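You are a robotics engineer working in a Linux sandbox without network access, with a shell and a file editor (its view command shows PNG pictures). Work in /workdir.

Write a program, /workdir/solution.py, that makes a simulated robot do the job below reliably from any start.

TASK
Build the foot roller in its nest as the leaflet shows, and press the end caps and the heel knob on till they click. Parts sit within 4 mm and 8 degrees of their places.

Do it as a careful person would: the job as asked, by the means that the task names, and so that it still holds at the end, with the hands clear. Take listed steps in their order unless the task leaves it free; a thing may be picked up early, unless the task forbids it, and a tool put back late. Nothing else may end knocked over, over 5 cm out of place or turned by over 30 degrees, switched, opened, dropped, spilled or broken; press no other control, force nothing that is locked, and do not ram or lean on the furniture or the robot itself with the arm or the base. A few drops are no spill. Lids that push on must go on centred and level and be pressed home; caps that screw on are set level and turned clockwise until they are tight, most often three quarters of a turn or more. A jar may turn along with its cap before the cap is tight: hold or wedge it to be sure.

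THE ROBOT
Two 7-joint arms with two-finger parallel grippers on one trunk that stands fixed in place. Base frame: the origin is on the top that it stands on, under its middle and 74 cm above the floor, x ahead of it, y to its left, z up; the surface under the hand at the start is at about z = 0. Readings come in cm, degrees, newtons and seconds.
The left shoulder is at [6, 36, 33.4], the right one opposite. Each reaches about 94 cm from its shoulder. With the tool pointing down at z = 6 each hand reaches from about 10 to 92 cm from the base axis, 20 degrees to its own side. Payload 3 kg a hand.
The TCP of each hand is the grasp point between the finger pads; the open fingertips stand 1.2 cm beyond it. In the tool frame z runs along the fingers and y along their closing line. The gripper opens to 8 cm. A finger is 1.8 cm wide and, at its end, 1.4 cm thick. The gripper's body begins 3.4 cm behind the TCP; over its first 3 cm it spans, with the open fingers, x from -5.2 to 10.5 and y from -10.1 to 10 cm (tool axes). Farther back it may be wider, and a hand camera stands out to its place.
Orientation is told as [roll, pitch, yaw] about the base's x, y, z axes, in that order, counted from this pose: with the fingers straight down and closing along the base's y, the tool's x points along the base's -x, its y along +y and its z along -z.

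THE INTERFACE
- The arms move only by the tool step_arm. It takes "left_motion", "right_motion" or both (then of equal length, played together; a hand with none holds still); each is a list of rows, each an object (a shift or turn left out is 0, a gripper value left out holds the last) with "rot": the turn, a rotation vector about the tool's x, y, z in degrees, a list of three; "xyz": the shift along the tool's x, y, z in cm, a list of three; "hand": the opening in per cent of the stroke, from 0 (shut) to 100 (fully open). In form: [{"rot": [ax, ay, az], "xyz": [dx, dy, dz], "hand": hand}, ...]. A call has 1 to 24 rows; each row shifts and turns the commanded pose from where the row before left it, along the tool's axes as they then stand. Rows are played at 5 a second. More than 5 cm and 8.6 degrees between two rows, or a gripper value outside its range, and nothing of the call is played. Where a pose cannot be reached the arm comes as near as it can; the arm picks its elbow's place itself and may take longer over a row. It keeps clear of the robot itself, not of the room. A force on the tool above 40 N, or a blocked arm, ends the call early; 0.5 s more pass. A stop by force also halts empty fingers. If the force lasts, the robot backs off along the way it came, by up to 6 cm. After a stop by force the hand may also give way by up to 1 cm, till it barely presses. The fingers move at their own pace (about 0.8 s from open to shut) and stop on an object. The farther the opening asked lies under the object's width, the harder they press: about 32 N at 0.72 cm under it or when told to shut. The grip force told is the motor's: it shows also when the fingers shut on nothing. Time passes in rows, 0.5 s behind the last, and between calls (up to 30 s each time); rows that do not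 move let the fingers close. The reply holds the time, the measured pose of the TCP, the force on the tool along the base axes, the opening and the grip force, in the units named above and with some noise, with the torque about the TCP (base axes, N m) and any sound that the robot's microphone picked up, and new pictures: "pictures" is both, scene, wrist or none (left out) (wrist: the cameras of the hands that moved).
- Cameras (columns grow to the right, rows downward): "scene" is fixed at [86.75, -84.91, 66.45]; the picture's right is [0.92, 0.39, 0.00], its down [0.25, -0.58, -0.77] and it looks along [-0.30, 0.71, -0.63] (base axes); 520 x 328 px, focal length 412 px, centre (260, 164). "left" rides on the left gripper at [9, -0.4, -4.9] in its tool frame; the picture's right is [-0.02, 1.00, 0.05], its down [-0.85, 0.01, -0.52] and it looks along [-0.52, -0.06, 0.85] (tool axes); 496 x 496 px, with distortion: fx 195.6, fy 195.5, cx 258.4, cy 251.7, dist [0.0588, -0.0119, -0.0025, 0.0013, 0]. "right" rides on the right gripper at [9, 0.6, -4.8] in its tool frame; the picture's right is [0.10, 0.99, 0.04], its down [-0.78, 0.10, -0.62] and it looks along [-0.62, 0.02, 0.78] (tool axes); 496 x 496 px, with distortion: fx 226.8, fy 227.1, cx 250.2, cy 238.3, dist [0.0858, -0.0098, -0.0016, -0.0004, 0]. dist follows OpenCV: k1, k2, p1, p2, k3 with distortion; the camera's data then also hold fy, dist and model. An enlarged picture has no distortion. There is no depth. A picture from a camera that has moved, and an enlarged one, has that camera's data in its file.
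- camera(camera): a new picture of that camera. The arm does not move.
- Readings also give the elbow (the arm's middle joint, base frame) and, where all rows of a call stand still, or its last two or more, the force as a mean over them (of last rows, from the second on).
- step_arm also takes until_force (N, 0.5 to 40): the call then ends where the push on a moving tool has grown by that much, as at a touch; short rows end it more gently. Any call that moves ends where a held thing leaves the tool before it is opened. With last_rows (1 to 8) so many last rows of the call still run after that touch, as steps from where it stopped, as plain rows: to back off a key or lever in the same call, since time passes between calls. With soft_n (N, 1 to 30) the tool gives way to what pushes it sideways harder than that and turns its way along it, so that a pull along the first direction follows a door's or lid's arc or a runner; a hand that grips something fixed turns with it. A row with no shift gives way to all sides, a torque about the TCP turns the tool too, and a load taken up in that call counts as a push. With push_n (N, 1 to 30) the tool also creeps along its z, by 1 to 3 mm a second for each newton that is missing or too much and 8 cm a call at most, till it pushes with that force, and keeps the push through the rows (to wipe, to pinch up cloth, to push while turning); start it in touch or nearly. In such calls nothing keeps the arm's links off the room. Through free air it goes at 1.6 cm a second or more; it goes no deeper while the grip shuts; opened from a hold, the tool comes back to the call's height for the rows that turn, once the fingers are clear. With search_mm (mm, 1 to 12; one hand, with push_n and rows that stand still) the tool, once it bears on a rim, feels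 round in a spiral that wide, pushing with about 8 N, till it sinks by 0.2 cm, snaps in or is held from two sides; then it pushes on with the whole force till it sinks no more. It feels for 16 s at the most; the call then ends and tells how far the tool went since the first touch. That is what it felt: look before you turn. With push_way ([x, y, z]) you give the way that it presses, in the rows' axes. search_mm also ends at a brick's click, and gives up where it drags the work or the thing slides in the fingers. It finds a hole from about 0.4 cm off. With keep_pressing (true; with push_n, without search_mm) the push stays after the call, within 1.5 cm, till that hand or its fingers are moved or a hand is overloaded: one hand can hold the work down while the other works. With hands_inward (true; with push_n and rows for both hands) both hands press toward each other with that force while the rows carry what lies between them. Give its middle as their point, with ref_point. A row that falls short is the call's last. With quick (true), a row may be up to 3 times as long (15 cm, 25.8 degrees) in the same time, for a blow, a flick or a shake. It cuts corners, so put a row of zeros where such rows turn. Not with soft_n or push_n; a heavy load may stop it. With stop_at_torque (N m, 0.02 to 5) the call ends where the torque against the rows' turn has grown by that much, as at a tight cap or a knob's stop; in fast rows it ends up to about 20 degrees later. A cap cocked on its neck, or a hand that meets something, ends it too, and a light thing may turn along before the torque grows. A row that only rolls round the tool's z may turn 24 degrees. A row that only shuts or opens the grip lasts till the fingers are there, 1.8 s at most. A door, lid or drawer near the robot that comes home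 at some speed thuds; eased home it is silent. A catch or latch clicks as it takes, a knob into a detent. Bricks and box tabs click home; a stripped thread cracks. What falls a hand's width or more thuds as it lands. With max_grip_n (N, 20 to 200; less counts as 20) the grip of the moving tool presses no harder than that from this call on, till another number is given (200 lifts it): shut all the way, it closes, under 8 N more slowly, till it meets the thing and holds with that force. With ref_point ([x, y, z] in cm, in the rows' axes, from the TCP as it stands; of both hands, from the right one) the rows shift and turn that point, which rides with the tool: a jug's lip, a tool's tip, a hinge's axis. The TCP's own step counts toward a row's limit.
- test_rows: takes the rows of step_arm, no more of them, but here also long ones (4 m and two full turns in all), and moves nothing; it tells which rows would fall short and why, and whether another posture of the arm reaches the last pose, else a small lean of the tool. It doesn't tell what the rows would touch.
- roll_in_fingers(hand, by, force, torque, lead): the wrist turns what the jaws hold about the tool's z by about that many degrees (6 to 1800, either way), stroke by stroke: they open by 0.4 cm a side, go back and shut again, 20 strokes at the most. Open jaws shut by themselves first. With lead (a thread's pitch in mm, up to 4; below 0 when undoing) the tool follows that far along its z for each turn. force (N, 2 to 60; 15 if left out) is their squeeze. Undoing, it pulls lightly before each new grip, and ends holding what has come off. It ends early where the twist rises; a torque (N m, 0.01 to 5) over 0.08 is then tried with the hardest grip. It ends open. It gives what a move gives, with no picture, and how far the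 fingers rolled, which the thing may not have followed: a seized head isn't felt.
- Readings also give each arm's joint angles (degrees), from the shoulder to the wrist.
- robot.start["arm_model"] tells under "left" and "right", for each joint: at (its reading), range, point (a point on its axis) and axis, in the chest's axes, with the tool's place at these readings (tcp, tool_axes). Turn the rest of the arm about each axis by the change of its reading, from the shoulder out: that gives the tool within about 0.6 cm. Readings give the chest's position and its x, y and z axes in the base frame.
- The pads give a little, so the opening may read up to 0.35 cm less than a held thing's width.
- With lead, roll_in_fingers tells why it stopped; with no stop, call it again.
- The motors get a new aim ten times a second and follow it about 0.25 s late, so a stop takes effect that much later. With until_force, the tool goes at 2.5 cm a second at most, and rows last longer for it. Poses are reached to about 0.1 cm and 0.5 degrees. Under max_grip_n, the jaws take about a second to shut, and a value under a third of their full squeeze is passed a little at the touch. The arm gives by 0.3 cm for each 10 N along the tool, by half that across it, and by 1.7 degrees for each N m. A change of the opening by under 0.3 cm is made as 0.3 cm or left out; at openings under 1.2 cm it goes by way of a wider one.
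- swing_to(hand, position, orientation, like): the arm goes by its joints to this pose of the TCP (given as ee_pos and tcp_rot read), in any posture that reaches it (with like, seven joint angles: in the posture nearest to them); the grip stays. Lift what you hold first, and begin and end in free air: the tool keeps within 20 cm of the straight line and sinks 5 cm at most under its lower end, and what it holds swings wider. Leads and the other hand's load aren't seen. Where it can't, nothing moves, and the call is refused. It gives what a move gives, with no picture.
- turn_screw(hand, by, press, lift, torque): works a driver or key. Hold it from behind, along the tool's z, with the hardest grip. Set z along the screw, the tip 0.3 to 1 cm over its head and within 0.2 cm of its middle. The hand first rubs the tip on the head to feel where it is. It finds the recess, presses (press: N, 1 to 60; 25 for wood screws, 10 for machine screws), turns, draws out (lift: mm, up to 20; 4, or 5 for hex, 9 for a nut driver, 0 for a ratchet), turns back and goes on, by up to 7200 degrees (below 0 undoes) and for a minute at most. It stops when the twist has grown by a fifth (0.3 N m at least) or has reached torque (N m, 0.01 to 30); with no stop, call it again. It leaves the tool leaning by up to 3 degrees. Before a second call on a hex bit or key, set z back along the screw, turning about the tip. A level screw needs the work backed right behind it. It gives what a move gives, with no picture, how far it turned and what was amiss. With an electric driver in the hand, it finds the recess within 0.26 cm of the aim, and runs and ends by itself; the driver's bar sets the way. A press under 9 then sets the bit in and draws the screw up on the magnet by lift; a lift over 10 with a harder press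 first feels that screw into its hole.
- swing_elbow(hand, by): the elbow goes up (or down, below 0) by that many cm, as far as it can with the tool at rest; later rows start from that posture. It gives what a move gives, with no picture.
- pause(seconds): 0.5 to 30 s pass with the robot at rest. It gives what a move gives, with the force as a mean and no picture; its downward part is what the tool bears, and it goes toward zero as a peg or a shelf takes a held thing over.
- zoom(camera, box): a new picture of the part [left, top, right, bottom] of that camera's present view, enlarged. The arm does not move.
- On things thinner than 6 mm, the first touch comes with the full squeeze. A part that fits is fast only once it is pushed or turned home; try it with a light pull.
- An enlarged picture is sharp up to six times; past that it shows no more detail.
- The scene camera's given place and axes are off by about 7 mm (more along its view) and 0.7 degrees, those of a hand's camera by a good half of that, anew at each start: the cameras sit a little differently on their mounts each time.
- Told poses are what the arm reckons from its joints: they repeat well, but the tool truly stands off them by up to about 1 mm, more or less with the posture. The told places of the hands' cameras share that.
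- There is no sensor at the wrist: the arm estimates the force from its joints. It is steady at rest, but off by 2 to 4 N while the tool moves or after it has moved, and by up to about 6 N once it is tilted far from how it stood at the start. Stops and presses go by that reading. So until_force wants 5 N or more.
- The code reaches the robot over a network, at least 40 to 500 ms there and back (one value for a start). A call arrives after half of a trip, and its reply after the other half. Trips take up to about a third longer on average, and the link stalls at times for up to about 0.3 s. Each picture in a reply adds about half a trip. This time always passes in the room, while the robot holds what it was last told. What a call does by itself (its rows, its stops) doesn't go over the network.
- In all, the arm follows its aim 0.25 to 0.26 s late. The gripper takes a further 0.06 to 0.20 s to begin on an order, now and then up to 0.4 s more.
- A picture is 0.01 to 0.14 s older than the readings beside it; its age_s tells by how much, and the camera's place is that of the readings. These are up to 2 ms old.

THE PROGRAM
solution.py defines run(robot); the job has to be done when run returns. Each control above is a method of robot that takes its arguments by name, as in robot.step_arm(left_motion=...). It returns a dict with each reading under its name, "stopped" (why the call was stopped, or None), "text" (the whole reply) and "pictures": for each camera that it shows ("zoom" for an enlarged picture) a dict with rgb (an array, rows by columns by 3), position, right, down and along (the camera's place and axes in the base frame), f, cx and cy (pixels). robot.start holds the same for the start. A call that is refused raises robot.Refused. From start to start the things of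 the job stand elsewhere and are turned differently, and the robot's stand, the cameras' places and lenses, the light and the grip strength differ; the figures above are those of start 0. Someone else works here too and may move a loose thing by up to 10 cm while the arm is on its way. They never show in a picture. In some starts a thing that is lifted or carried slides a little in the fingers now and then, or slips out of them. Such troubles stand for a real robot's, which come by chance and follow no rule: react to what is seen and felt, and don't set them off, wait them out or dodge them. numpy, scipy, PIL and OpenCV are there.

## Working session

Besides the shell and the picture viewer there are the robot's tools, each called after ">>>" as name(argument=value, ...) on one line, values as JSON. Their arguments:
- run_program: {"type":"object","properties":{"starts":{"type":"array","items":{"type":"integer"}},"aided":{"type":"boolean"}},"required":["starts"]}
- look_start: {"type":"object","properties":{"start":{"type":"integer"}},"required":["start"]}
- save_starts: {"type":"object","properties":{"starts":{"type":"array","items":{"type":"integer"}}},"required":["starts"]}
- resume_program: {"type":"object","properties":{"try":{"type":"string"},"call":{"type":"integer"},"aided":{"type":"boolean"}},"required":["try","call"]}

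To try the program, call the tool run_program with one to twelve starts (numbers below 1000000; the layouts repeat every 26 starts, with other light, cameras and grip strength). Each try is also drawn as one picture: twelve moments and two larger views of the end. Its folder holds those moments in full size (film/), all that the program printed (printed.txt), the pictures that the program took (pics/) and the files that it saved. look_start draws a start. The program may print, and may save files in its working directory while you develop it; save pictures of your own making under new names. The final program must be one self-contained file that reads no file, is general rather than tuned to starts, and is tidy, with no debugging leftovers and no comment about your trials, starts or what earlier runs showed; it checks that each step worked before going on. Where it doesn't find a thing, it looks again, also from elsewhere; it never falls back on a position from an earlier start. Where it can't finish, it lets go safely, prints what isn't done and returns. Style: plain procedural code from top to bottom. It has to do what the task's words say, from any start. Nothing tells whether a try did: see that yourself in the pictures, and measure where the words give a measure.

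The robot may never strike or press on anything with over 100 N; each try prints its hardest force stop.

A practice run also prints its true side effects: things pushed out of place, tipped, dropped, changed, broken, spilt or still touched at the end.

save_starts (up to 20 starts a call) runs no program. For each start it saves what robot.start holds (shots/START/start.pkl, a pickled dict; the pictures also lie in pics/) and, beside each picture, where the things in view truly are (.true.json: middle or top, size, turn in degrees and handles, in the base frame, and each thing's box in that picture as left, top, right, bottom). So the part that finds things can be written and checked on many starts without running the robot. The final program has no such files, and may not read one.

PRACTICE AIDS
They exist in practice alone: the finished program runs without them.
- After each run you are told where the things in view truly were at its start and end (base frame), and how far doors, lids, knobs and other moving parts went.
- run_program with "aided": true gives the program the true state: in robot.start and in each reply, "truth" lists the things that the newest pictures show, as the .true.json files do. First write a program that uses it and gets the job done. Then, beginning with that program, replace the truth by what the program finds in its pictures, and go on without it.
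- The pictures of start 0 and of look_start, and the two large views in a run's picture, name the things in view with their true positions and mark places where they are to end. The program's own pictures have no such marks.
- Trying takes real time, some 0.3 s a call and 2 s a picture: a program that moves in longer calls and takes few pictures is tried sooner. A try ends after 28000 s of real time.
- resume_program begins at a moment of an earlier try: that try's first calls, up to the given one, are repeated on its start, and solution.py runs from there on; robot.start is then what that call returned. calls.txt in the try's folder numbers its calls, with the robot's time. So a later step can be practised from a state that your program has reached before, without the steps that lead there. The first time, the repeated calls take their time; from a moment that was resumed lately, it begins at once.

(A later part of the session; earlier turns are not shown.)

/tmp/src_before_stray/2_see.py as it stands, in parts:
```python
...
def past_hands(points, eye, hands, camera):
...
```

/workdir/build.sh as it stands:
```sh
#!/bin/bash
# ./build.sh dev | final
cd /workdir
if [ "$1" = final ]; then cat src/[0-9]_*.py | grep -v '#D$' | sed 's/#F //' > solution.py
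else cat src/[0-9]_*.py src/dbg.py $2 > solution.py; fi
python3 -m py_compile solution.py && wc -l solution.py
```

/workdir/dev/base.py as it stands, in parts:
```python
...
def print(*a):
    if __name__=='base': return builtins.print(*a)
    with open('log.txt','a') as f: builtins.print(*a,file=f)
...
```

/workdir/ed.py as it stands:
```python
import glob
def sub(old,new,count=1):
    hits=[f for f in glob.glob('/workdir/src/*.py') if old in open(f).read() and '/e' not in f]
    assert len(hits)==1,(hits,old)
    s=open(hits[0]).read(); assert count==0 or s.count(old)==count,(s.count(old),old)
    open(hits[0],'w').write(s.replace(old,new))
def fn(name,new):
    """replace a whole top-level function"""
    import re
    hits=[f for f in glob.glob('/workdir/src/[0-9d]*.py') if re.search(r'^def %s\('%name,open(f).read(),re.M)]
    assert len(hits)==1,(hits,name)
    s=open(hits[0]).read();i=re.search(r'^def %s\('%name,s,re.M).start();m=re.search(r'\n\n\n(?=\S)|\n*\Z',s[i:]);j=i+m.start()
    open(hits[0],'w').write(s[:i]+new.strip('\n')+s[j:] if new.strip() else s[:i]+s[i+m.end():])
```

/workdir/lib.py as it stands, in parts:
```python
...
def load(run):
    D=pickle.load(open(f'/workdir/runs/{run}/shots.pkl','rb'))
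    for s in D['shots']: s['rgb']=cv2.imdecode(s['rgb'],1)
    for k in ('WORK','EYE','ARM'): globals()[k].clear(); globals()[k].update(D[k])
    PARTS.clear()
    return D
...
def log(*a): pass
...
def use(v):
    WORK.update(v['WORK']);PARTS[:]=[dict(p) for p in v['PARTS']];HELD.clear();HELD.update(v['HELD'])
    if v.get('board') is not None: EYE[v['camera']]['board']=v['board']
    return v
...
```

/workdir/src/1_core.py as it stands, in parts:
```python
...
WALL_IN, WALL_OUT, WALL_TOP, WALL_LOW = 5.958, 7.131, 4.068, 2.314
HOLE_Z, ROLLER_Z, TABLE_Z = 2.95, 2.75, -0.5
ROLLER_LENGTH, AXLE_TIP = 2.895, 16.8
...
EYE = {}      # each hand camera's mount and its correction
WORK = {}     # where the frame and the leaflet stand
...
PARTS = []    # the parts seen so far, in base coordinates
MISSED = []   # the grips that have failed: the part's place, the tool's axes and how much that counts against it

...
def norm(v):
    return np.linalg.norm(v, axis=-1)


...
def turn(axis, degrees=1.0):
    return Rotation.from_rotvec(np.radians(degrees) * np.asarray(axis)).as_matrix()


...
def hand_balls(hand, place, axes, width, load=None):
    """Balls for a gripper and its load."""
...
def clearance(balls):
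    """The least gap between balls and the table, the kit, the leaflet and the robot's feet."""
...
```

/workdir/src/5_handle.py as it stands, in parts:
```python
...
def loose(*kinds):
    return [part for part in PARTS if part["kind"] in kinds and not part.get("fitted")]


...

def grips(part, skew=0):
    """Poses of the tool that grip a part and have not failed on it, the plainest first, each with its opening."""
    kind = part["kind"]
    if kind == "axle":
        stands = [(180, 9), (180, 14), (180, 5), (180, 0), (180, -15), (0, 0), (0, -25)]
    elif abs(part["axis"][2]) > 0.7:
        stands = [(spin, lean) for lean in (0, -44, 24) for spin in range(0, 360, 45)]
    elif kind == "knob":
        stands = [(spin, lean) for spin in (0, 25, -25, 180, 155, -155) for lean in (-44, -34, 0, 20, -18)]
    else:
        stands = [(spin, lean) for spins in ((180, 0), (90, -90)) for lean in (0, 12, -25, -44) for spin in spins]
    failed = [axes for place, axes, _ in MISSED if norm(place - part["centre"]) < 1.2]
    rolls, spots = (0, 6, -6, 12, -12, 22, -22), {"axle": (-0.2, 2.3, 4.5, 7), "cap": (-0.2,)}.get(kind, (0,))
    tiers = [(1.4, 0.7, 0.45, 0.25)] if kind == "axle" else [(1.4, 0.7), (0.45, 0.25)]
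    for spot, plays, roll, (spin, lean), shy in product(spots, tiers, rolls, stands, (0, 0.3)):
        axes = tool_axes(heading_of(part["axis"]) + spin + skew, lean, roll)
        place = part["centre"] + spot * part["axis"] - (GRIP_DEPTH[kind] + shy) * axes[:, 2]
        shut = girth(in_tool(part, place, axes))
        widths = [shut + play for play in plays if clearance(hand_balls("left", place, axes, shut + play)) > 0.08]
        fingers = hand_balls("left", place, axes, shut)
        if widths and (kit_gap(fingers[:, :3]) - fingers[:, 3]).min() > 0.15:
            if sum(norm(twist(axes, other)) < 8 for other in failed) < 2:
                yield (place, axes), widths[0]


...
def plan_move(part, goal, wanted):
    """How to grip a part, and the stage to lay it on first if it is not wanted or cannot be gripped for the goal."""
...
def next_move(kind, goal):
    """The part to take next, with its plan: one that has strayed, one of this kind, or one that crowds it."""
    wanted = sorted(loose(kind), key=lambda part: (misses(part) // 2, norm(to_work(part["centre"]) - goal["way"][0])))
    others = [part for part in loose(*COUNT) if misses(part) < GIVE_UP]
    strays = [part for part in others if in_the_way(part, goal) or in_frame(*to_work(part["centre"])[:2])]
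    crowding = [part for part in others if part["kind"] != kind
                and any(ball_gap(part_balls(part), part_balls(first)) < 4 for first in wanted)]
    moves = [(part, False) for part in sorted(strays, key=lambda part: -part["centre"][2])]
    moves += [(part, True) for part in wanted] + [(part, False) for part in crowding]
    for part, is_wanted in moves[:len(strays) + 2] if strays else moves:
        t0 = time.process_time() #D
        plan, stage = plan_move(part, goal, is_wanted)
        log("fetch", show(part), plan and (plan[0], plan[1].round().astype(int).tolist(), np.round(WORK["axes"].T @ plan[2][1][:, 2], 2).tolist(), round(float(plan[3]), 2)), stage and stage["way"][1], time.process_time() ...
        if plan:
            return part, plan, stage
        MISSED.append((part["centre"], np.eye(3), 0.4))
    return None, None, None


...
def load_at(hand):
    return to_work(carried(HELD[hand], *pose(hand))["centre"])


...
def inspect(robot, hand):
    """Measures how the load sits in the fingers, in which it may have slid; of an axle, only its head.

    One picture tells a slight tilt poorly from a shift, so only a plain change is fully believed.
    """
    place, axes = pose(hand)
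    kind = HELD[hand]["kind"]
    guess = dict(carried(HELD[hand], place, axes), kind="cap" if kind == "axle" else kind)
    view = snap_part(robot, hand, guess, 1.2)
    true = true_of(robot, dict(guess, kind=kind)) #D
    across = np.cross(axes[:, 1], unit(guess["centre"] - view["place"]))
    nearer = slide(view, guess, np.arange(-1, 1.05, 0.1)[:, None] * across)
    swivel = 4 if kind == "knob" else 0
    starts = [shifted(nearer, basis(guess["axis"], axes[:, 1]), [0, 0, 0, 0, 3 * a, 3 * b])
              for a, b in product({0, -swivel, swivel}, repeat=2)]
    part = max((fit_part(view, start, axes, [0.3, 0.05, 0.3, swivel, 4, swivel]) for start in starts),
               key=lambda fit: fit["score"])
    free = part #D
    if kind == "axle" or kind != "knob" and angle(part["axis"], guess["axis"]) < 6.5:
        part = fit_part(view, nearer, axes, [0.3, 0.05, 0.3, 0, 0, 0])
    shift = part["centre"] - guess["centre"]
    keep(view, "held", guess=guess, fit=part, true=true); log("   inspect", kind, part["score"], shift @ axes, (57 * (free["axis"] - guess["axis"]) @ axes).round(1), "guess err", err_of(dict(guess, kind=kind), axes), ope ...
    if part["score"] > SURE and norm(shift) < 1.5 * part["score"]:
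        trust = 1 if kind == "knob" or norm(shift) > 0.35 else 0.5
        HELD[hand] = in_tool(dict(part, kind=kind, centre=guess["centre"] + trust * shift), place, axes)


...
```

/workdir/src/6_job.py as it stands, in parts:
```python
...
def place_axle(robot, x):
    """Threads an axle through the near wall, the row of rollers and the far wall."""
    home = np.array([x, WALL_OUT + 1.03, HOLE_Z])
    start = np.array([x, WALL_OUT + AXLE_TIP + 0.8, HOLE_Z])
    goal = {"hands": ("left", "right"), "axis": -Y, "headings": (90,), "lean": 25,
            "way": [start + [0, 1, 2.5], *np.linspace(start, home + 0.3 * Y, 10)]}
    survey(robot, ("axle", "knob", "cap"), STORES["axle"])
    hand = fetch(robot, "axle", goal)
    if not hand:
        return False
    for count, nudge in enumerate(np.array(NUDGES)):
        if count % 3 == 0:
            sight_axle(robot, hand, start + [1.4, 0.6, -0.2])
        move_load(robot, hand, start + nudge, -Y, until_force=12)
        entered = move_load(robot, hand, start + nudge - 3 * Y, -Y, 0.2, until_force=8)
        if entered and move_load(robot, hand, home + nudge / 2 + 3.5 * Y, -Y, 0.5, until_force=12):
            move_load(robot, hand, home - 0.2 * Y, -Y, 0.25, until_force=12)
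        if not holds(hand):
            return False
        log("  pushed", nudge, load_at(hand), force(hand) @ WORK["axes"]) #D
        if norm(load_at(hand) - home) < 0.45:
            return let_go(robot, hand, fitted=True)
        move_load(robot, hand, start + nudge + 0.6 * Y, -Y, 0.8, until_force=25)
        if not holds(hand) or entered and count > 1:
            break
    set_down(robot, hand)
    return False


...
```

View /workdir/v/b.png

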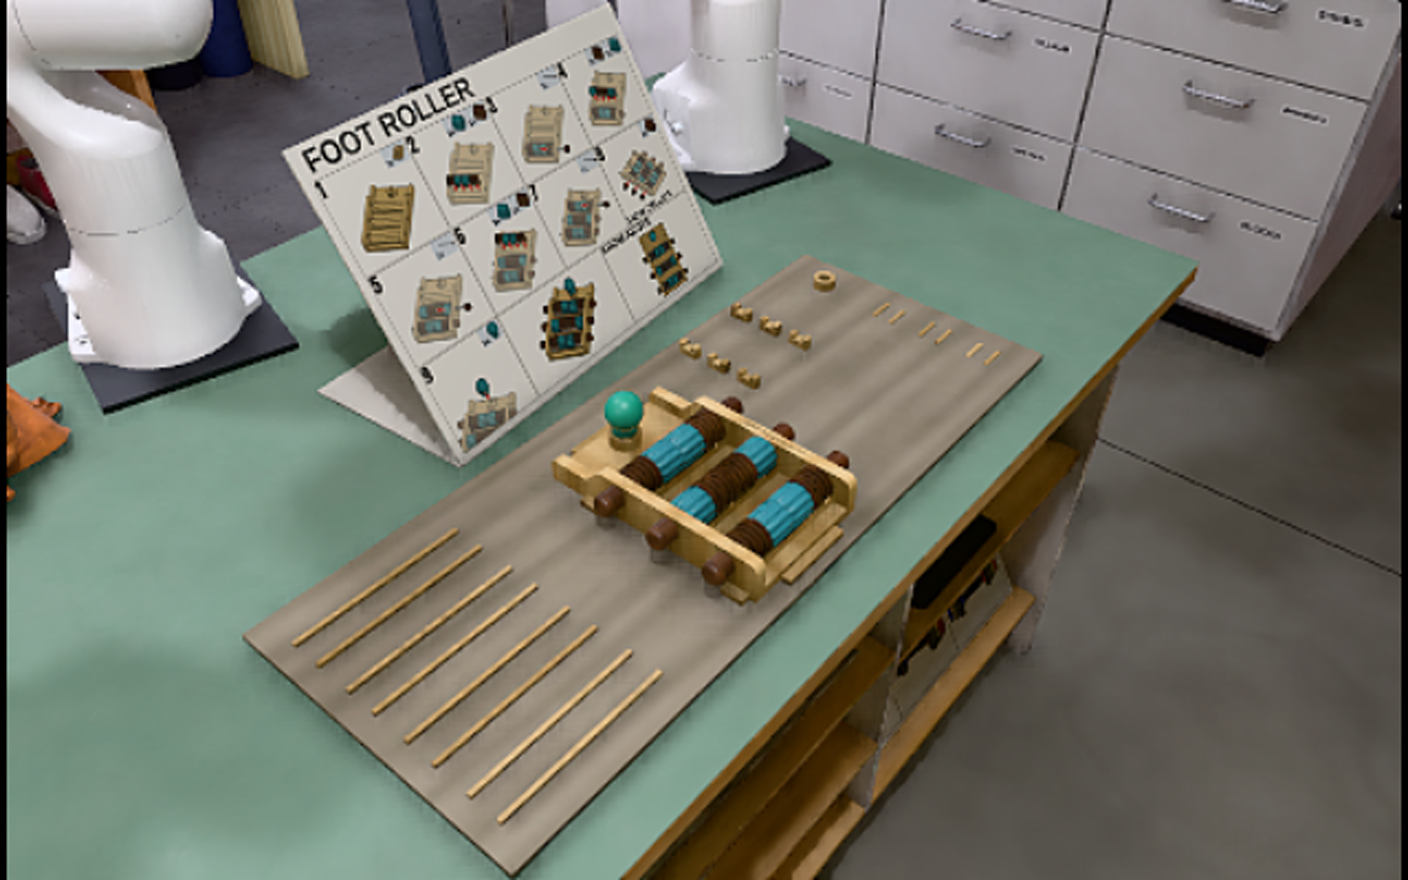

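```bash
cd /workdir && for r in runs/03[4-9]* runs/04*; do grep -H -B2 -A2 -E '!!.*(above|exceed|40)' $r/log.txt | cut -c1-230; done | head -70; cat runs/041_start15/printed.txt; tail -3 runs/041_start15/calls.txt
```

```text
runs/037_start35/log.txt- 660.8   let go teal [ 5.97 -1.52  2.95] h-90 d-0 s0.80
runs/037_start35/log.txt- 670.6   closed up [ 0.01 -0.04  0.05] [ 0.4  -6.93  1.4 ]
runs/037_start35/log.txt: 671.4    !! stopped in row 1 (left hand): the force on the tool passed its limit at 40 N (the readings are from after the stop); the commanded pose is now the measured one 
runs/037_start35/log.txt- 673.2 fetch brown [ -7.31 -25.65   1.71] h85 d-0 s0.79 ('left', [71, 25, 0, 128, 0, 27, 99], [0.0, 0.0, -1.0], 4.86) None 0.86
runs/037_start35/log.txt- 683.0    posture left [ 71.  25.   0. 128.   0.  27.  99.] [ 92.  26. -20. 128.  19.  28.  86.] [ 0.05  0.09 -0.  ] 1.74
runs/041_start15/log.txt- 781.5   lowered -1.98 [-6.03 -1.99  2.87] [ 1.1 -0.9  1.6]
runs/041_start15/log.txt- 784.4   let go teal [-6.04 -1.51  2.88] h90 d-0 s0.77
runs/041_start15/log.txt: 794.1    !! stopped in row 13 (right hand): the force on the tool passed its limit at 40 N (the readings are from after the stop); the commanded pose is now the measured one 
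runs/041_start15/log.txt- 794.1   closed up [-0.05 -0.04 -0.07] [ 1.08 -0.8   1.  ]
runs/041_start15/log.txt- 797.5 fetch brown [  6.39 -30.23   1.72] h91 d3 s0.63 ('right', [-16, 22, 0, 132, 0, 25, -102], [0.0, 0.0, -1.0], 4.66) None 0.85
runs/041_start19/log.txt- 406.8 fetch teal [-14.08 -18.41   1.7 ] h83 d-1 s0.89 ('right', [13, 17, 0, 144, 0, 20, -84], [0.0, 0.0, -1.0], 4.61) None 0.85
runs/041_start19/log.txt- 420.5   close right teal [-14.02 -18.35   1.67] h80 d0 s0.71 err None
runs/041_start19/log.txt: 426.6    !! stopped in row 1 (right hand): the force on the tool passed its limit at 40 N (the readings are from after the stop); the commanded pose is now the measured one 
runs/041_start19/log.txt- 426.6   grip 3.21 3.21 33.1 [ 0.1 -0.3  0.1] [-0.05  0.06  0.03]
runs/041_start19/log.txt- 437.0    inspect teal 0.82 [-0.11 -0.03 -0.13] [ 0.1 -0.   4.7] guess err None 3.21
The foot roller is built.
775 1346.8 s test_rows
776 1350.5 s step_arm
777 1351.6 s swing_elbowgrep: runs/034_start53/log.txt: No such file or directory
grep: runs/035_start53/log.txt: No such file or directory
```

```bash
cd /workdir && cat > /tmp/l.py <<'E'
exec(open('lib.py').read())
import glob,os,re
for r in sorted(glob.glob('runs/03[3-9]*')+glob.glob('runs/04*')):
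    if not os.path.exists(r+'/shots.pkl'): continue
    D=pickle.load(open(r+'/shots.pkl','rb'))
    E=D['EYE'].get('left')
    if not E: continue
    e=E['place']+E['axes']@E['error'][:3]
    z=e[2]+(-3.2-e[2])/(e[0]-2.1)*(e[0]+16)
    L=open(r+'/log.txt').read()
    tips=re.findall(r'tip 0 \[.*?\] (\S+)',L)
    leans=[round(float(np.degrees(np.arccos(min(1,abs(float(m[2])/norm(np.array(m,float)))))))) for m in re.findall(r'fetch axle.*?\], \[(\S+), (\S+), (\S+)\]',L)]
    if tips: print(r[5:],e,'need',round(np.degrees(np.arcsin((z-.35+.5)/16)),1),leans,tips)
E
python3 /tmp/l.py
```

```text
036_start59 [ 9.41  0.24 -4.51] need 0.7 [9, 9, 9] ['0.44', '0.43', '0.44']
036_start63 [ 8.1  -0.51 -4.31] need 1.1 [9, 9, 9] ['0.54', '0.59', '0.61']
036_start87 [ 8.86  0.59 -4.61] need 2.6 [9, 9, 9] ['0.39', '0.59', '0.6']
036_start92 [ 8.7   0.71 -4.91] need 5.8 [9, 9, 9] ['0.41', '0.56', '0.56']
037_start35 [ 9.14  0.1  -4.56] need 1.6 [9, 9, 9, 9, 9, 0, 0, 0, 0, 15] ['0.5', '-0.0']
037_start87 [ 8.88  0.57 -4.6 ] need 2.5 [9, 9, 9] ['0.4', '0.62', '0.58']
039_start53 [ 9.5   0.02 -4.97] need 4.6 [9, 9, 11] ['0.61', '0.67', '0.65']
039_start55 [ 8.6  -0.5  -5.03] need 7.3 [9, 9, 13] ['0.45', '0.64', '0.59']
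039_start58 [ 9.1  -0.36 -4.78] need 3.7 [14, 14, 9, 9] ['0.8', '0.97']
039_start62 [ 8.56  0.3  -5.08] need 7.9 [9] ['0.6']
041_start13 [ 9.28  0.23 -6.11] need 15.6 [9, 9, 9] ['-0.0', '-0.0', '0.04']
041_start15 [ 8.39  0.85 -5.37] need 11.6 [9, 9, 12] ['0.81', '0.96', '-0.0']
041_start16 [ 9.27 -0.26 -5.03] need 5.6 [9, 9, 9] ['0.54', '0.58', '0.43']
041_start17 [ 9.46 -0.18 -4.29] need -1.3 [9, 9, 9] ['0.41', '0.44', '0.42']
041_start18 [ 8.6  -0.42 -4.55] need 2.6 [9, 9, 9] ['0.42', '0.41', '0.45']
041_start19 [ 9.02  0.36 -4.95] need 5.5 [9, 9, 11] ['0.99', '0.96', '0.95']
```

```bash
cd /workdir && for r in runs/03[3679]* runs/04*; do [ -f $r/log.txt ] && grep -E 'inspect (cap|axle)' $r/log.txt | awk -v r=${r:5} '{$1="";$2=""; print r,$0}' | sed 's/guess err//; s/\[ /[/g' ; done | awk '$3<0.8' | cut -c1-150; echo; for r in runs/041*; do grep -E 'slipped on|on rim' $r/log.txt | awk '{printf "%s | ", $0}' | sed 's/  */ /g' | cut -c1-400; echo; done
```

```text
036_start59   cap 0.71 [0.18 0.02 -0.04] [0. 0. -1.2]  None 2.02
036_start59   cap 0.7 [0.14 0.03 -0.02] [0. 0. -1.6]  None 2.02
036_start59   cap 0.75 [0.19 0. -0.06] [0. -0. -1.3]  [0.01 -0.01 -0.03 0.5 90. ] 2.02
036_start63   cap 0.67 [0.07 -0.01 -0.1 ] [0. -0. -0.9]  None 1.97
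036_start63   cap 0.62 [0.1 0. -0.12] [0. 0. -1.]  None 1.95
036_start63   cap 0.77 [0.14 -0.04 -0.07] [0.1 -0. -2. ]  [0.09 0.02 0.06 -0.3 90. ] 1.97
036_start63   cap 0.62 [0.07 -0.05 -0.05] [0. 0. -1.8]  [0.15 0.05 -0.02 -0.3 90. ] 1.97
036_start92   axle 0.71 [-0.06 0. 0.08] [0.2 0. 0.9]  [0.01 0.03 0.02 2.02 90. ] 1.95
036_start92   axle 0.74 [-0.08 -0.02 0.04] [0.1 0. 0.6]  [0.06 -0.02 0.2 -4.25 89. ] 1.95
036_start92   axle 0.65 [-0.08 0. 0.12] [0.2 -0. 1.1]  [-0. 0.04 -0.1 4.48 91. ] 1.95
037_start87   cap 0.79 [0.15 0.02 0.07] [0. -0. -0.8]  None 2.04
039_start53   axle 0.77 [-0.12 0.01 0.1 ] [0.5 -0. 2.7]  [0.01 -0.08 -0. 2.18 90. ] 1.91
039_start53   axle 0.79 [-0.13 0.03 0.15] [0.6 0. 3.2]  [0.04 -0.04 -0.09 4.73 91. ] 1.91
039_start53   axle 0.7 [-0. -0.01 0.04] [0.2 0. 0.9]  [0.1 -0. -0.16 1.1 90. ] 1.91
039_start53   cap 0.77 [0.19 -0.01 -0.05] [0. -0. -1.5]  None 1.95
039_start53   cap 0.72 [0.17 -0.01 -0.06] [0. 0. -1.2]  None 1.95
039_start53   cap 0.69 [0.19 -0.01 -0.11] [0. -0. -1.5]  [0.04 -0.01 0.02 0.6 90. ] 1.95
041_start13   cap 0.78 [0.13 -0.01 -0.04] [0. -0. -1.6]  None 2.03
041_start13   cap 0.69 [0.16 -0. -0.07] [0. -0. -1.1]  None 2.03
041_start15   cap 0.73 [0.17 0.01 -0.15] [0. 0. -1.4]  None 1.94
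041_start15   cap 0.68 [0.2 0. -0.04] [0. 0. -1.2]  None 1.94
041_start16   cap 0.78 [0.15 0.01 -0.02] [0. -0. -0.7]  None 2.08
041_start16   cap 0.77 [0.21 0.01 -0.07] [0. -0. -1.4]  None 2.05
041_start17   axle 0.63 [-0.23 0.01 0.13] [2.3 -0. 9.1]  None 1.94
041_start17   axle 0.7 [-0.16 0.01 0.1 ] [1.9 -0. 8.1]  None 1.94
041_start17   axle 0.61 [-0.28 0.03 0.2 ] [2. 0. 8.2]  None 1.94
041_start17   cap 0.79 [0.18 0.01 -0.13] [0. -0. -1.3]  None 1.98
041_start17   cap 0.63 [0.11 0.02 -0.04] [0. 0. -0.6]  None 1.98
041_start17   cap 0.72 [0.18 0.02 -0.09] [0. -0. -1.3]  None 1.98
041_start18   cap 0.78 [0.04 0.03 -0.05] [0. -0. -1.2]  None 2.01
041_start19   axle 0.56 [-0.48 -0.01 0.41] [2.8 0. 10.8]  None 1.93
041_start19   axle 0.54 [-0.5 -0.03 0.44] [3.3 0. 12.2]  None 1.93
041_start19   axle 0.76 [0.05 0.02 -0.06] [-0.1 0. -0.9]  None 1.93

1179.5 slipped on [-0. -0.31 0.03] [ 0.66 -1.95 0.3 ] | 1302.4 slipped on [-0. -0.25 0.06] [ 1.88 -0.85 -0.7 ] | 1428.6 slipped on [ 0.03 -0.3 0.06] [-2.54 -1.67 1. ] | 1520.7 on rim [-0.02 0.05 1.19] | 1531.8 slipped on [0.04 0.34 0.1 ] [-0.22 1.57 4.7 ] | 

 991.0 slipped on [ 0.1 -0.41 0.04] [ 0.85 -1.63 1.2 ] | 1098.1 slipped on [-0.1 -0.29 0.01] [ 1.51 -2.38 0.7 ] | 1208.9 slipped on [ 0.05 -0.24 0.07] [ 1.32 -1.29 0.4 ] | 1286.0 on rim [ 0.09 -0.02 1.02] | 1290.8 slipped on [-0.05 0.01 -0.01] [-1.01 -2.2 3.1 ] | 

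1038.0 slipped on [-0.01 -0.37 -0.02] [ 1.74 0.71 -0.5 ] | 1210.7 slipped on [ 0.04 -0.25 0.06] [1.1 0.89 1.8 ] | 1366.4 slipped on [ 0.05 -0.29 0.02] [ 0.39 -2.82 2. ] | 1512.7 slipped on [ 0.03 -0.04 0.39] [ 1.36 -0.44 2. ] | 

1030.0 slipped on [-0.05 -0.27 0.04] [ 0.61 1.49 -0.9 ] | 1166.4 on rim [ 0.05 -0.79 0. ] | 1170.7 slipped on [-0.07 -0. 0.05] [ 0.96 -1.08 -1.8 ] | 1277.2 slipped on [ 0.01 -0.44 0.01] [ 0.61 0.36 -1. ] | 1356.9 slipped on [ 0.01 -0.02 0.25] [-1.12 1.64 0.9 ] | 

1060.7 on rim [-0.01 -0.68 -0.03] | 1072.6 slipped on [-0.26 0.02 0.1 ] [0.55 0.33 0.2 ] | 1177.8 slipped on [-0.05 -0.39 -0. ] [-0.96 0.33 0.2 ] | 1288.5 slipped on [-0.03 -0.33 0.01] [-0.26 -1.18 0.3 ] | 1534.9 on rim [ 0.05 -0.07 1.22] | 1544.6 slipped on [0.14 0.02 0.18] [-0.89 0.83 0.8 ] | 

1047.9 slipped on [-0.02 -0.27 0.04] [ 1.09 -0.59 -0.5 ] | 1153.3 slipped on [-0.01 -0.34 0.05] [ 1.21 -0.52 1.3 ] | 1289.7 slipped on [ 0. -0.27 0.02] [ 0.79 -1.34 1.6 ] | 1364.8 on rim [-0. 0.02 1.09] | 1374.2 slipped on [-0.18 0.09 0.22] [2.55 2.64 0.8 ] | 
```

```bash
cd /workdir && cp -r src /tmp/src_041 && cat > /tmp/e.py <<'E'
from ed import *
sub('''def grips(part, skew=0):''','''def tip_lean(hand):
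    """How far a hand must lean on an axle's head, so that its camera sees the tip past the gripper's body."""
    eye = EYE[hand]["place"] + EYE[hand]["axes"] @ EYE[hand]["error"][:3]
    tips = np.array([-AXLE_TIP * turn(Y, lean) @ X for lean in range(8, 17)])
    return 9 + np.sum(~past_hands(tips, eye, {hand: (np.zeros(3), np.eye(3), 8)}, hand))


def grips(part, skew=0):''')
sub('''        stands = [(180, 9), (180, 14), (180, 5), (180, 0), (180, -15), (0, 0), (0, -25)]
''','''        least = tip_lean("left")
        stands = [(180, least), (180, least + 5), (180, least - 4), (180, 0), (180, -15), (0, 0), (0, -25)]
''')
sub('''        trust = 1 if kind == "knob" or norm(shift) > 0.35 else 0.5''','''        trust = 1 if kind == "knob" or norm(shift) > 0.35 and part["score"] > 0.6 else 0.5''')
sub('''        if norm(load_at(hand) - home) < 0.45:''','''        if norm(load_at(hand) - home) < 0.65:''')
sub('''MISSED.append((part["centre"], np.eye(3), 0.4))''','''MISSED.append((part["centre"], None, 0.4))''')
sub('''    failed = [axes for place, axes, _ in MISSED if norm(place - part["centre"]) < 1.2]''','''    failed = [axes for place, axes, _ in MISSED if axes is not None and norm(place - part["centre"]) < 1.2]''')
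sub('''MISSED = []   # the grips that have failed: the part's place, the tool's axes and how much that counts against it''','''MISSED = []   # each failure to take a part: its place, the grip's axes (if one was found) and how much it counts''')
E
PYTHONPATH=. python3 /tmp/e.py; cat > /tmp/l.py <<'E'
exec(open('lib.py').read())
import glob,os,re
for r in sorted(glob.glob('runs/039*')+glob.glob('runs/041*')):
    D=load(r[5:])
    v=[s for s in D['shots'] if s['tag']=='survey'][2];use(v)
    out=[]
    x=6.0
    home = np.array([x, WALL_OUT + 1.03, HOLE_Z]);start = np.array([x, WALL_OUT + AXLE_TIP + 0.8, HOLE_Z])
    goal = {"hands": ("left", "right"), "axis": -Y, "headings": (90,), "lean": 25,"way": [start + [0, 1, 2.5], *np.linspace(start, home + 0.3 * Y, 10)]}
    for p in loose('axle'):
        plan,stage=plan_move(p,goal,True)
        if plan:
            b=hand_balls('left',*plan[2],plan[3])
            out.append((plan[0],np.round(WORK["axes"].T @ plan[2][1][:, 2], 2).tolist(),bool(stage),round(clearance(b[-1:]),2)))
        else: out.append(None)
    print(r,tip_lean('left'),out)
E
python3 /tmp/l.py
```

```text
runs/039_start53 9 [('left', [-0.0, 0.16, -0.99], False, np.float64(1.45)), ('left', [-0.0, 0.16, -0.99], False, np.float64(1.33)), ('left', [-0.1, 0.16, -0.98], False, np.float64(3.73))]
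runs/039_start55 9 [('left', [-0.21, -0.0, -0.98], False, np.float64(4.27)), ('left', [0.0, 0.16, -0.99], False, np.float64(1.19)), ('left', [-0.0, 0.16, -0.99], False, np.float64(1.05))]
runs/039_start58 9 [('left', [0.0, 0.16, -0.99], False, np.float64(0.96)), ('left', [0.0, 0.24, -0.97], False, np.float64(0.22)), ('left', [-0.0, 0.16, -0.99], False, np.float64(2.29))]
runs/039_start62 9 [('left', [-0.0, 0.16, -0.99], False, np.float64(1.21)), ('left', [0.01, 0.26, -0.97], False, np.float64(6.27)), ('left', [0.0, 0.16, -0.99], False, np.float64(1.32))]
runs/041_start13 16 [('left', [-0.0, 0.28, -0.96], False, np.float64(1.82)), ('left', [-0.0, 0.28, -0.96], False, np.float64(0.15)), ('left', [-0.0, 0.28, -0.96], False, np.float64(0.25))]
runs/041_start15 12 [('left', [0.0, 0.21, -0.98], False, np.float64(0.81)), ('left', [-0.0, 0.21, -0.98], False, np.float64(0.84)), ('left', [-0.21, -0.0, -0.98], True, np.float64(3.77))]
runs/041_start16 9 [('left', [0.0, 0.16, -0.99], False, np.float64(1.39)), ('left', [0.0, 0.16, -0.99], False, np.float64(1.27)), ('left', [-0.0, 0.16, -0.99], False, np.float64(2.84))]
runs/041_start17 9 [('left', [-0.0, 0.16, -0.99], False, np.float64(1.46)), ('left', [-0.0, 0.16, -0.99], False, np.float64(1.34)), ('left', [-0.0, 0.16, -0.99], False, np.float64(2.67))]
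runs/041_start18 9 [('left', [0.0, 0.16, -0.99], False, np.float64(1.16)), ('left', [-0.0, 0.16, -0.99], False, np.float64(0.93)), ('left', [-0.0, 0.16, -0.99], False, np.float64(2.15))]
runs/041_start19 9 [('left', [0.0, 0.16, -0.99], False, np.float64(1.29)), ('left', [-0.1, 0.16, -0.98], False, np.float64(2.82)), ('left', [0.0, 0.16, -0.99], False, np.float64(1.34))]
```

```bash
cd /workdir && ./build.sh dev
```

```text
1846 solution.py
```

>>> run_program(starts=[13,106,107,110,111,112,114,116], aided=true)

```text
start 13: the simulator could not run this start; take another

start 106: the simulator could not run this start; take another

start 107: the simulator could not run this start; take another

start 110: the simulator could not run this start; take another

start 111: the simulator could not run this start; take another

start 112: the simulator could not run this start; take another

start 114: the simulator could not run this start; take another

start 116: the simulator could not run this start; take another
```

```bash
cd /workdir; ls runs | tail -10; ls -la runs/042* 2>/dev/null | head -30; python3 -c "import solution; print('imports', solution.run)"; df -h /workdir /tmp | cat; free -m; du -sh runs; ps aux --sort=-%mem | head -6 | cut -c1-200
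```

```text
041_start18
041_start19
042_start106
042_start107
042_start110
042_start111
042_start112
042_start114
042_start116
042_start13
runs/042_start106:
total 116
drwxr-xr-x   4 agent agent  4096 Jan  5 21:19 .
drwxr-xr-x 107 agent agent  4096 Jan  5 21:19 ..
drwxr-xr-x   2 agent agent 12288 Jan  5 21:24 .link
-rw-r--r--   1 agent agent  3904 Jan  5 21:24 log.txt
drwxr-xr-x   2 agent agent  4096 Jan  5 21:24 pics
-rw-r--r--   1 agent agent     0 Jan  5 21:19 printed.txt
-rw-r--r--   1 agent agent 88499 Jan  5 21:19 solution.py

runs/042_start107:
total 120
drwxr-xr-x   4 agent agent  4096 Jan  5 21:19 .
drwxr-xr-x 107 agent agent  4096 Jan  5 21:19 ..
drwxr-xr-x   2 agent agent 12288 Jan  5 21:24 .link
-rw-r--r--   1 agent agent  4158 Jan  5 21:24 log.txt
drwxr-xr-x   2 agent agent  4096 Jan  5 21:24 pics
-rw-r--r--   1 agent agent     0 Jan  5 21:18 printed.txt
-rw-r--r--   1 agent agent 88499 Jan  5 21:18 solution.py

runs/042_start110:
total 116
drwxr-xr-x   4 agent agent  4096 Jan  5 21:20 .
drwxr-xr-x 107 agent agent  4096 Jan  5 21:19 ..
drwxr-xr-x   2 agent agent 12288 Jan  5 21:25 .link
-rw-r--r--   1 agent agent  3759 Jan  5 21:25 log.txt
drwxr-xr-x   2 agent agent  4096 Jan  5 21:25 pics
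-rw-r--r--   1 agent agent     0 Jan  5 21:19 printed.txt
-rw-r--r--   1 agent agent 88499 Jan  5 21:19 solution.py

imports <function run at 0x7f99ce9bdbc0>
Filesystem      Size  Used Avail Use% Mounted on
/dev/vda        252G  6.3G   75G   8% /
/dev/vda        252G  6.3G   75G   8% /
               total        used        free      shared  buff/cache   available
Mem:            3984         406        3291          13         529        3578
Swap:              0           0           0
4.7G	runs
USER       PID %CPU %MEM    VSZ   RSS TTY      STAT START   TIME COMMAND
root         1  0.3  0.3  67076 14780 ?        S<Ll Jan04   5:50 /process_api --firecracker-init --addr 0.0.0.0:2024 --max-ws-buffer-size 32768 --block-local-connections --log-vsock-port 5002 --contro
agent      450  0.0  0.1   6208  5232 ?        Ss   Jan04   0:00 bash /dev/fd/3
agent    11839  0.0  0.1   7112  4212 ?        R    21:25   0:00 ps aux --sort=-%mem
agent    11824  0.0  0.0   6208  3468 ?        S    21:25   0:00 bash /dev/fd/3
```

```bash
cd /workdir && for r in runs/042*; do echo "$r $(stat -c %y $r/log.txt | cut -c12-19) $(tail -1 $r/log.txt | cut -c1-130)"; done; grep -l Traceback runs/042*/log.txt runs/042*/printed.txt
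```

```text
runs/042_start106 21:24:51  364.7    tip 0 [-0.03  0.   -0.01] 0.58 err [-0.07  0.03  0.02  2.7  90.  ]
runs/042_start107 21:24:20  381.0    tip 0 [0.   0.   0.05] 0.91 err [ 0.01  0.14  0.01  2.13 90.  ]
runs/042_start110 21:25:03  420.2   review right []
runs/042_start111 21:24:25  400.2    tip 0 [ 0.06 -0.   -0.1 ] 0.45 err [ 0.07 -0.01  0.01  2.78 90.  ]
runs/042_start112 21:25:06  404.4   lowered -4.37 [ 6.07 -4.3   2.87] [-0.6  1.2  1.9]
runs/042_start114 21:24:56  319.4 fetch brown [ -4.75 -10.56   1.5 ] h-1 d89 s0.73 ('right', [19, 39, 1, 101, 12, 63, -174], [-0.21, 0.36, -0.91], 5.11) [ 2.
runs/042_start116 21:24:32  389.6    tip 0 [-0.06 -0.   -0.07] 0.44 err [ 0.04  0.04 -0.02  0.89 90.  ]
runs/042_start13 21:25:07  427.4    inspect axle 0.92 [-0.06 -0.    0.17] [ 0.2 -0.   0.8] guess err [-0.09  0.04 -0.59 18.4  94.  ] 2.03
```

>>> run_program(starts=[117,132,133,136,138,140], aided=true)

```text
start 117: the program ran to its end; ended at 1729 s after 936 calls; force stops 0; side effects: none; picture: runs/043_start117/film.png
truly, at the start (base frame, cm): ribbed brown roller middle [59.1, -42.1, 1.8], turned -170.0 degrees; fluted teal roller middle [58.3, -37.6, 1.8], turned -170.0 degrees; fluted teal roller middle [63.6, -29.5, 1.8], turned 10.0 degrees; ribbed brown roller middle [51.5, -37.6, 1.8], turned -170.0 degrees; roller axle middle [47.8, 8.8, 1.3], turned -170.0 degrees; fluted teal roller middle [71.2, -34.0, 1.8], turned 10.0 degrees; ribbed brown roller middle [64.6, -35.2, 1.8], turned 10.0 degrees; ribbed brown roller middle [56.9, -30.7, 1.8], turned 10.0 degrees; fluted teal roller middle [72.0, -38.3, 1.8], turned -171.0 degrees; roller axle middle [44.0, 8.1, 1.3], turned -170.0 degrees; ribbed brown roller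 middle [65.5, -39.5, 1.8], turned -170.0 degrees; fluted teal roller middle [52.3, -43.3, 1.8], turned 11.0 degrees; fluted teal roller middle [70.4, -28.3, 1.8], turned -170.0 degrees; ribbed brown roller middle [50.3, -31.9, 1.8], turned 12.0 degrees; roller axle middle [40.2, 7.4, 1.3], turned -170.0 degrees; axle end cap middle [60.6, 25.8, 1.1], turned 16.0 degrees
truly, at the end (base frame, cm): ribbed brown roller middle [59.1, -42.1, 1.8], turned -170.0 degrees; fluted teal roller middle [58.3, -37.6, 1.8], turned -170.0 degrees; fluted teal roller middle [66.2, -7.4, 2.8], turned 10.0 degrees; ribbed brown roller middle [51.5, -37.6, 1.8], turned -170.0 degrees; roller axle middle [57.2, -24.9, 0.8], turned -86.0 degrees; fluted teal roller middle [66.7, -10.3, 2.8], turned -170.0 degrees; ribbed brown roller middle [67.3, -13.3, 2.8], turned -170.0 degrees; ribbed brown roller middle [65.8, -4.6, 2.8], turned 10.0 degrees; fluted teal roller middle [72.0, -38.3, 1.8], turned -175.0 degrees; roller axle middle [59.5, 13.0, 0.8], turned 16.0 degrees; ribbed brown roller middle [65.5, -39.5, 1.7], turned -170.0 degrees; fluted teal roller middle [52.3, -43.3, 1.7], turned 10.0 degrees; fluted teal roller middle [54.7, 17.9, 1.8], turned 7.0 degrees; ribbed brown roller middle [50.3, -31.9, 1.8], turned 11.0 degrees; roller axle middle [40.2, 7.4, 1.3], turned 9.0 degrees; axle end cap middle [60.6, 25.8, 1.1], turned 15.0 degrees
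Not done: the axle of row 1, and all later steps

start 132: the program ran to its end; ended at 1622 s after 804 calls; force stops 0; side effects: none; picture: runs/043_start132/film.png
truly, at the start (base frame, cm): ribbed brown roller middle [78.9, -8.0, 2.4], turned 55.0 degrees; fluted teal roller middle [79.8, -16.4, 2.4], turned -125.0 degrees; fluted teal roller middle [71.5, -18.5, 2.4], turned -125.0 degrees; ribbed brown roller middle [74.3, -4.8, 2.4], turned 55.0 degrees; roller axle middle [33.8, 5.4, 1.9], turned -125.0 degrees; fluted teal roller middle [82.3, -10.3, 2.4], turned 51.0 degrees; ribbed brown roller middle [75.1, -13.3, 2.4], turned 55.0 degrees; ribbed brown roller middle [65.7, -14.6, 2.4], turned 52.0 degrees; fluted teal roller middle [70.6, -10.1, 2.4], turned 55.0 degrees; roller axle middle [31.7, 2.4, 1.9], turned -125.0 degrees; ribbed brown roller middle [76.1, -21.7, 2.4], turned -125.0 degrees; fluted teal roller middle [72.3, -27.0, 2.4], turned -125.0 degrees; fluted teal roller middle [68.6, -24.5, 2.4], turned 51.0 degrees; ribbed brown roller middle [63.1, -20.7, 2.4], turned 55.0 degrees; roller axle middle [29.6, -0.7, 1.9], turned -125.0 degrees; axle end cap middle [31.0, 25.7, 1.7], turned 55.0 degrees
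truly, at the end (base frame, cm): ribbed brown roller middle [55.6, -6.0, 3.4], turned -125.0 degrees; fluted teal roller middle [51.0, -2.8, 3.4], turned -125.0 degrees; fluted teal roller middle [59.9, 5.0, 3.4], turned -125.0 degrees; ribbed brown roller middle [55.3, 8.2, 3.4], turned -125.0 degrees; roller axle middle [58.4, 6.0, 3.4], turned 55.0 degrees; fluted teal roller middle [58.9, -1.3, 3.4], turned 55.0 degrees; ribbed brown roller middle [56.6, 0.3, 3.4], turned -125.0 degrees; ribbed brown roller middle [62.2, 3.4, 3.4], turned -125.0 degrees; fluted teal roller middle [57.6, 6.6, 3.4], turned -125.0 degrees; roller axle middle [55.1, 1.3, 3.4], turned -125.0 degrees; ribbed brown roller middle [48.7, -1.2, 3.4], turned 55.0 degrees; fluted teal roller middle [53.3, -4.4, 3.4], turned -125.0 degrees; fluted teal roller middle [52.0, 3.5, 3.4], turned -125.0 degrees; ribbed brown roller middle [54.3, 1.9, 3.4], turned -125.0 degrees; roller axle middle [51.8, -3.4, 3.4], turned 55.0 degrees; axle end cap middle [65.2, 1.3, 3.4], turned -125.0 degrees
The foot roller is built.

start 133: the program ran to its end; ended at 1529 s after 855 calls; force stops 0; side effects: none; picture: runs/043_start133/film.png
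truly, at the start (base frame, cm): ribbed brown roller middle [71.2, -15.1, 2.2], turned -144.0 degrees; fluted teal roller middle [78.9, -23.8, 2.2], turned -139.0 degrees; fluted teal roller middle [55.8, -28.6, 2.2], turned 41.0 degrees; ribbed brown roller middle [74.0, -18.2, 2.2], turned -141.0 degrees; roller axle middle [32.7, 5.2, 1.7], turned -139.0 degrees; fluted teal roller middle [73.7, -28.4, 2.2], turned 41.0 degrees; ribbed brown roller middle [61.0, -24.0, 2.2], turned 44.0 degrees; ribbed brown roller middle [68.7, -32.7, 2.2], turned -139.0 degrees; fluted teal roller middle [69.9, -24.0, 2.2], turned 43.0 degrees; roller axle middle [29.8, 2.7, 1.7], turned -139.0 degrees; ribbed brown roller middle [65.5, -18.9, 2.2], turned 38.0 degrees; fluted teal roller middle [63.5, -37.3, 2.2], turned 41.0 degrees; fluted teal roller middle [59.7, -32.9, 2.2], turned 41.0 degrees; ribbed brown roller middle [64.9, -28.3, 2.2], turned -139.0 degrees; roller axle middle [25.4, -1.9, 1.2], turned -154.0 degrees; axle end cap middle [34.9, 26.5, 1.5], turned 41.0 degrees
truly, at the end (base frame, cm): ribbed brown roller middle [55.1, 2.9, 3.3], turned 41.0 degrees; fluted teal roller middle [49.7, -9.2, 3.2], turned -139.0 degrees; fluted teal roller middle [58.9, -1.5, 3.3], turned -139.0 degrees; ribbed brown roller middle [54.4, -5.4, 3.3], turned 41.0 degrees; roller axle middle [53.1, -4.0, 3.3], turned 41.0 degrees; fluted teal roller middle [56.3, -7.6, 3.3], turned -139.0 degrees; ribbed brown roller middle [52.4, -3.2, 3.3], turned -139.0 degrees; ribbed brown roller middle [51.7, -11.5, 3.2], turned -139.0 degrees; fluted teal roller middle [57.0, 0.7, 3.3], turned -139.0 degrees; roller axle middle [57.6, 0.0, 3.3], turned 41.0 degrees; ribbed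 brown roller middle [60.8, -3.7, 3.3], turned -139.0 degrees; fluted teal roller middle [47.8, -7.0, 3.2], turned 41.0 degrees; fluted teal roller middle [50.5, -1.0, 3.3], turned -139.0 degrees; ribbed brown roller middle [45.8, -4.8, 3.2], turned -139.0 degrees; roller axle middle [25.3, -1.8, 1.2], turned -154.0 degrees; axle end cap middle [34.9, 26.6, 1.5], turned 41.0 degrees
Not done: the axle of row 3, and all later steps

start 136: the program ran to its end; ended at 1579 s after 871 calls; force stops 0; side effects: none; picture: runs/043_start136/film.png
truly, at the start (base frame, cm): ribbed brown roller middle [43.3, -44.3, 2.2], turned -2.0 degrees; fluted teal roller middle [64.0, -45.1, 2.2], turned -2.0 degrees; fluted teal roller middle [57.3, -38.9, 2.2], turned -1.0 degrees; ribbed brown roller middle [64.2, -39.2, 2.2], turned -2.0 degrees; roller axle middle [50.1, 2.8, 1.7], turned 178.0 degrees; fluted teal roller middle [56.9, -50.7, 2.2], turned -2.0 degrees; ribbed brown roller middle [57.1, -44.8, 2.2], turned -4.0 degrees; ribbed brown roller middle [50.5, -38.7, 2.2], turned -178.0 degrees; fluted teal roller middle [50.4, -44.6, 2.2], turned 178.0 degrees; roller axle middle [46.1, 3.0, 1.7], turned 178.0 degrees; ribbed brown roller middle [43.2, -50.2, 2.2], turned -178.0 degrees; fluted teal roller middle [50.2, -50.5, 2.2], turned 178.0 degrees; fluted teal roller middle [63.8, -51.0, 2.2], turned -2.0 degrees; ribbed brown roller middle [43.6, -38.4, 2.2], turned 0.0 degrees; roller axle middle [42.2, 3.1, 1.7], turned 178.0 degrees; axle end cap middle [66.5, 17.0, 1.5], turned -2.0 degrees
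truly, at the end (base frame, cm): ribbed brown roller middle [58.7, -20.5, 3.3], turned 178.0 degrees; fluted teal roller middle [64.8, -20.7, 3.3], turned 178.0 degrees; fluted teal roller middle [64.9, -17.7, 3.3], turned 178.0 degrees; ribbed brown roller middle [65.0, -14.8, 3.3], turned 178.0 degrees; roller axle middle [64.8, -18.7, 3.3], turned -2.0 degrees; fluted teal roller middle [58.5, -23.4, 3.3], turned -2.0 degrees; ribbed brown roller middle [52.4, -23.2, 3.3], turned 178.0 degrees; ribbed brown roller middle [64.6, -23.6, 3.3], turned -2.0 degrees; fluted teal roller middle [58.9, -14.5, 3.3], turned 178.0 degrees; roller axle middle [58.7, -18.5, 3.3], turned 178.0 degrees; ribbed brown roller middle [52.8, -14.3, 3.3], turned 178.0 degrees; fluted teal roller middle [52.7, -17.3, 3.3], turned -2.0 degrees; fluted teal roller middle [52.5, -20.2, 3.3], turned 178.0 degrees; ribbed brown roller middle [58.8, -17.5, 3.3], turned 178.0 degrees; roller axle middle [52.6, -18.3, 3.3], turned 178.0 degrees; axle end cap middle [64.5, -27.5, 3.3], turned 178.0 degrees
The foot roller is built.

start 138: the program ran to its end; ended at 1565 s after 763 calls; force stops 0; side effects: none; picture: runs/043_start138/film.png
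truly, at the start (base frame, cm): ribbed brown roller middle [51.6, -53.8, 1.9], turned 4.0 degrees; fluted teal roller middle [58.3, -53.3, 1.9], turned 4.0 degrees; fluted teal roller middle [64.8, -47.7, 1.9], turned -174.0 degrees; ribbed brown roller middle [65.2, -52.8, 1.9], turned -176.0 degrees; roller axle middle [52.8, -1.8, 1.5], turned -176.0 degrees; fluted teal roller middle [71.1, -40.9, 1.9], turned -176.0 degrees; ribbed brown roller middle [71.8, -52.4, 1.9], turned 179.0 degrees; ribbed brown roller middle [57.5, -41.8, 1.9], turned 4.0 degrees; fluted teal roller middle [58.1, -47.6, 1.9], turned -176.0 degrees; roller axle middle [49.0, -2.1, 1.5], turned -176.0 degrees; ribbed brown roller middle [71.5, -46.6, 1.9], turned -176.0 degrees; fluted teal roller middle [64.4, -41.4, 1.9], turned -176.0 degrees; fluted teal roller middle [51.2, -48.0, 1.9], turned 4.0 degrees; ribbed brown roller middle [50.9, -42.3, 1.9], turned 4.0 degrees; roller axle middle [45.2, -2.4, 1.5], turned -176.0 degrees; axle end cap middle [67.3, 13.6, 1.3], turned 4.0 degrees
truly, at the end (base frame, cm): ribbed brown roller middle [57.3, -18.0, 3.0], turned -176.0 degrees; fluted teal roller middle [57.7, -23.8, 3.0], turned -176.0 degrees; fluted teal roller middle [63.2, -17.6, 3.0], turned -176.0 degrees; ribbed brown roller middle [63.6, -23.3, 3.0], turned 4.0 degrees; roller axle middle [69.4, -21.1, 3.0], turned 4.0 degrees; fluted teal roller middle [69.4, -20.1, 3.0], turned 4.0 degrees; ribbed brown roller middle [57.9, -26.6, 3.0], turned 4.0 degrees; ribbed brown roller middle [69.2, -17.2, 3.0], turned -176.0 degrees; fluted teal roller middle [63.8, -26.2, 3.0], turned 4.0 degrees; roller axle middle [63.5, -21.4, 3.0], turned 4.0 degrees; ribbed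 brown roller middle [69.7, -25.8, 3.0], turned 4.0 degrees; fluted teal roller middle [69.6, -23.0, 3.0], turned 4.0 degrees; fluted teal roller middle [57.5, -20.9, 3.0], turned -176.0 degrees; ribbed brown roller middle [63.4, -20.5, 3.0], turned -176.0 degrees; roller axle middle [57.6, -21.9, 3.0], turned 4.0 degrees; axle end cap middle [70.0, -29.6, 3.0], turned 4.0 degrees
The foot roller is built.

start 140: the program ran to its end; ended at 1595 s after 781 calls; force stops 0; side effects: none; picture: runs/043_start140/film.png
truly, at the start (base frame, cm): ribbed brown roller middle [78.9, -14.5, 1.7], turned -128.0 degrees; fluted teal roller middle [60.6, -26.1, 1.8], turned -129.0 degrees; fluted teal roller middle [69.1, -15.5, 1.8], turned 55.0 degrees; ribbed brown roller middle [73.4, -10.2, 1.7], turned 51.0 degrees; roller axle middle [31.4, 3.4, 1.3], turned -129.0 degrees; fluted teal roller middle [73.7, -19.1, 1.8], turned -129.0 degrees; ribbed brown roller middle [77.5, -22.2, 1.8], turned -127.0 degrees; ribbed brown roller middle [69.6, -33.6, 1.7], turned 51.0 degrees; fluted teal roller middle [64.9, -20.8, 1.8], turned -129.0 degrees; roller axle middle [29.0, 0.3, 1.3], turned -129.0 degrees; ribbed brown roller middle [69.3, -24.6, 1.7], turned 51.0 degrees; fluted teal roller middle [74.0, -28.1, 1.8], turned -129.0 degrees; fluted teal roller middle [65.0, -29.9, 1.7], turned 51.0 degrees; ribbed brown roller middle [82.5, -17.6, 1.7], turned 51.0 degrees; roller axle middle [26.5, -2.8, 1.3], turned 51.0 degrees; axle end cap middle [29.9, 24.8, 1.1], turned -129.0 degrees
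truly, at the end (base frame, cm): ribbed brown roller middle [61.1, -0.7, 2.8], turned 51.0 degrees; fluted teal roller middle [50.5, 0.1, 2.8], turned 51.0 degrees; fluted teal roller middle [56.5, 3.0, 2.8], turned -129.0 degrees; ribbed brown roller middle [54.3, 4.8, 2.8], turned -129.0 degrees; roller axle middle [57.3, 2.3, 2.9], turned 51.0 degrees; fluted teal roller middle [57.3, -5.5, 2.8], turned -129.0 degrees; ribbed brown roller middle [55.0, -3.6, 2.8], turned 51.0 degrees; ribbed brown roller middle [46.6, -4.7, 2.8], turned -129.0 degrees; fluted teal roller middle [58.8, 1.1, 2.8], turned 51.0 degrees; roller axle middle [49.7, -7.1, 2.9], turned 51.0 degrees; ribbed brown roller middle [52.7, -1.8, 2.8], turned -129.0 degrees; fluted teal roller middle [51.2, -8.3, 2.8], turned 51.0 degrees; fluted teal roller middle [48.9, -6.5, 2.8], turned -129.0 degrees; ribbed brown roller middle [53.5, -10.2, 2.8], turned -129.0 degrees; roller axle middle [53.5, -2.4, 2.9], turned 51.0 degrees; axle end cap middle [64.1, -3.1, 2.9], turned -129.0 degrees
The foot roller is built.
```

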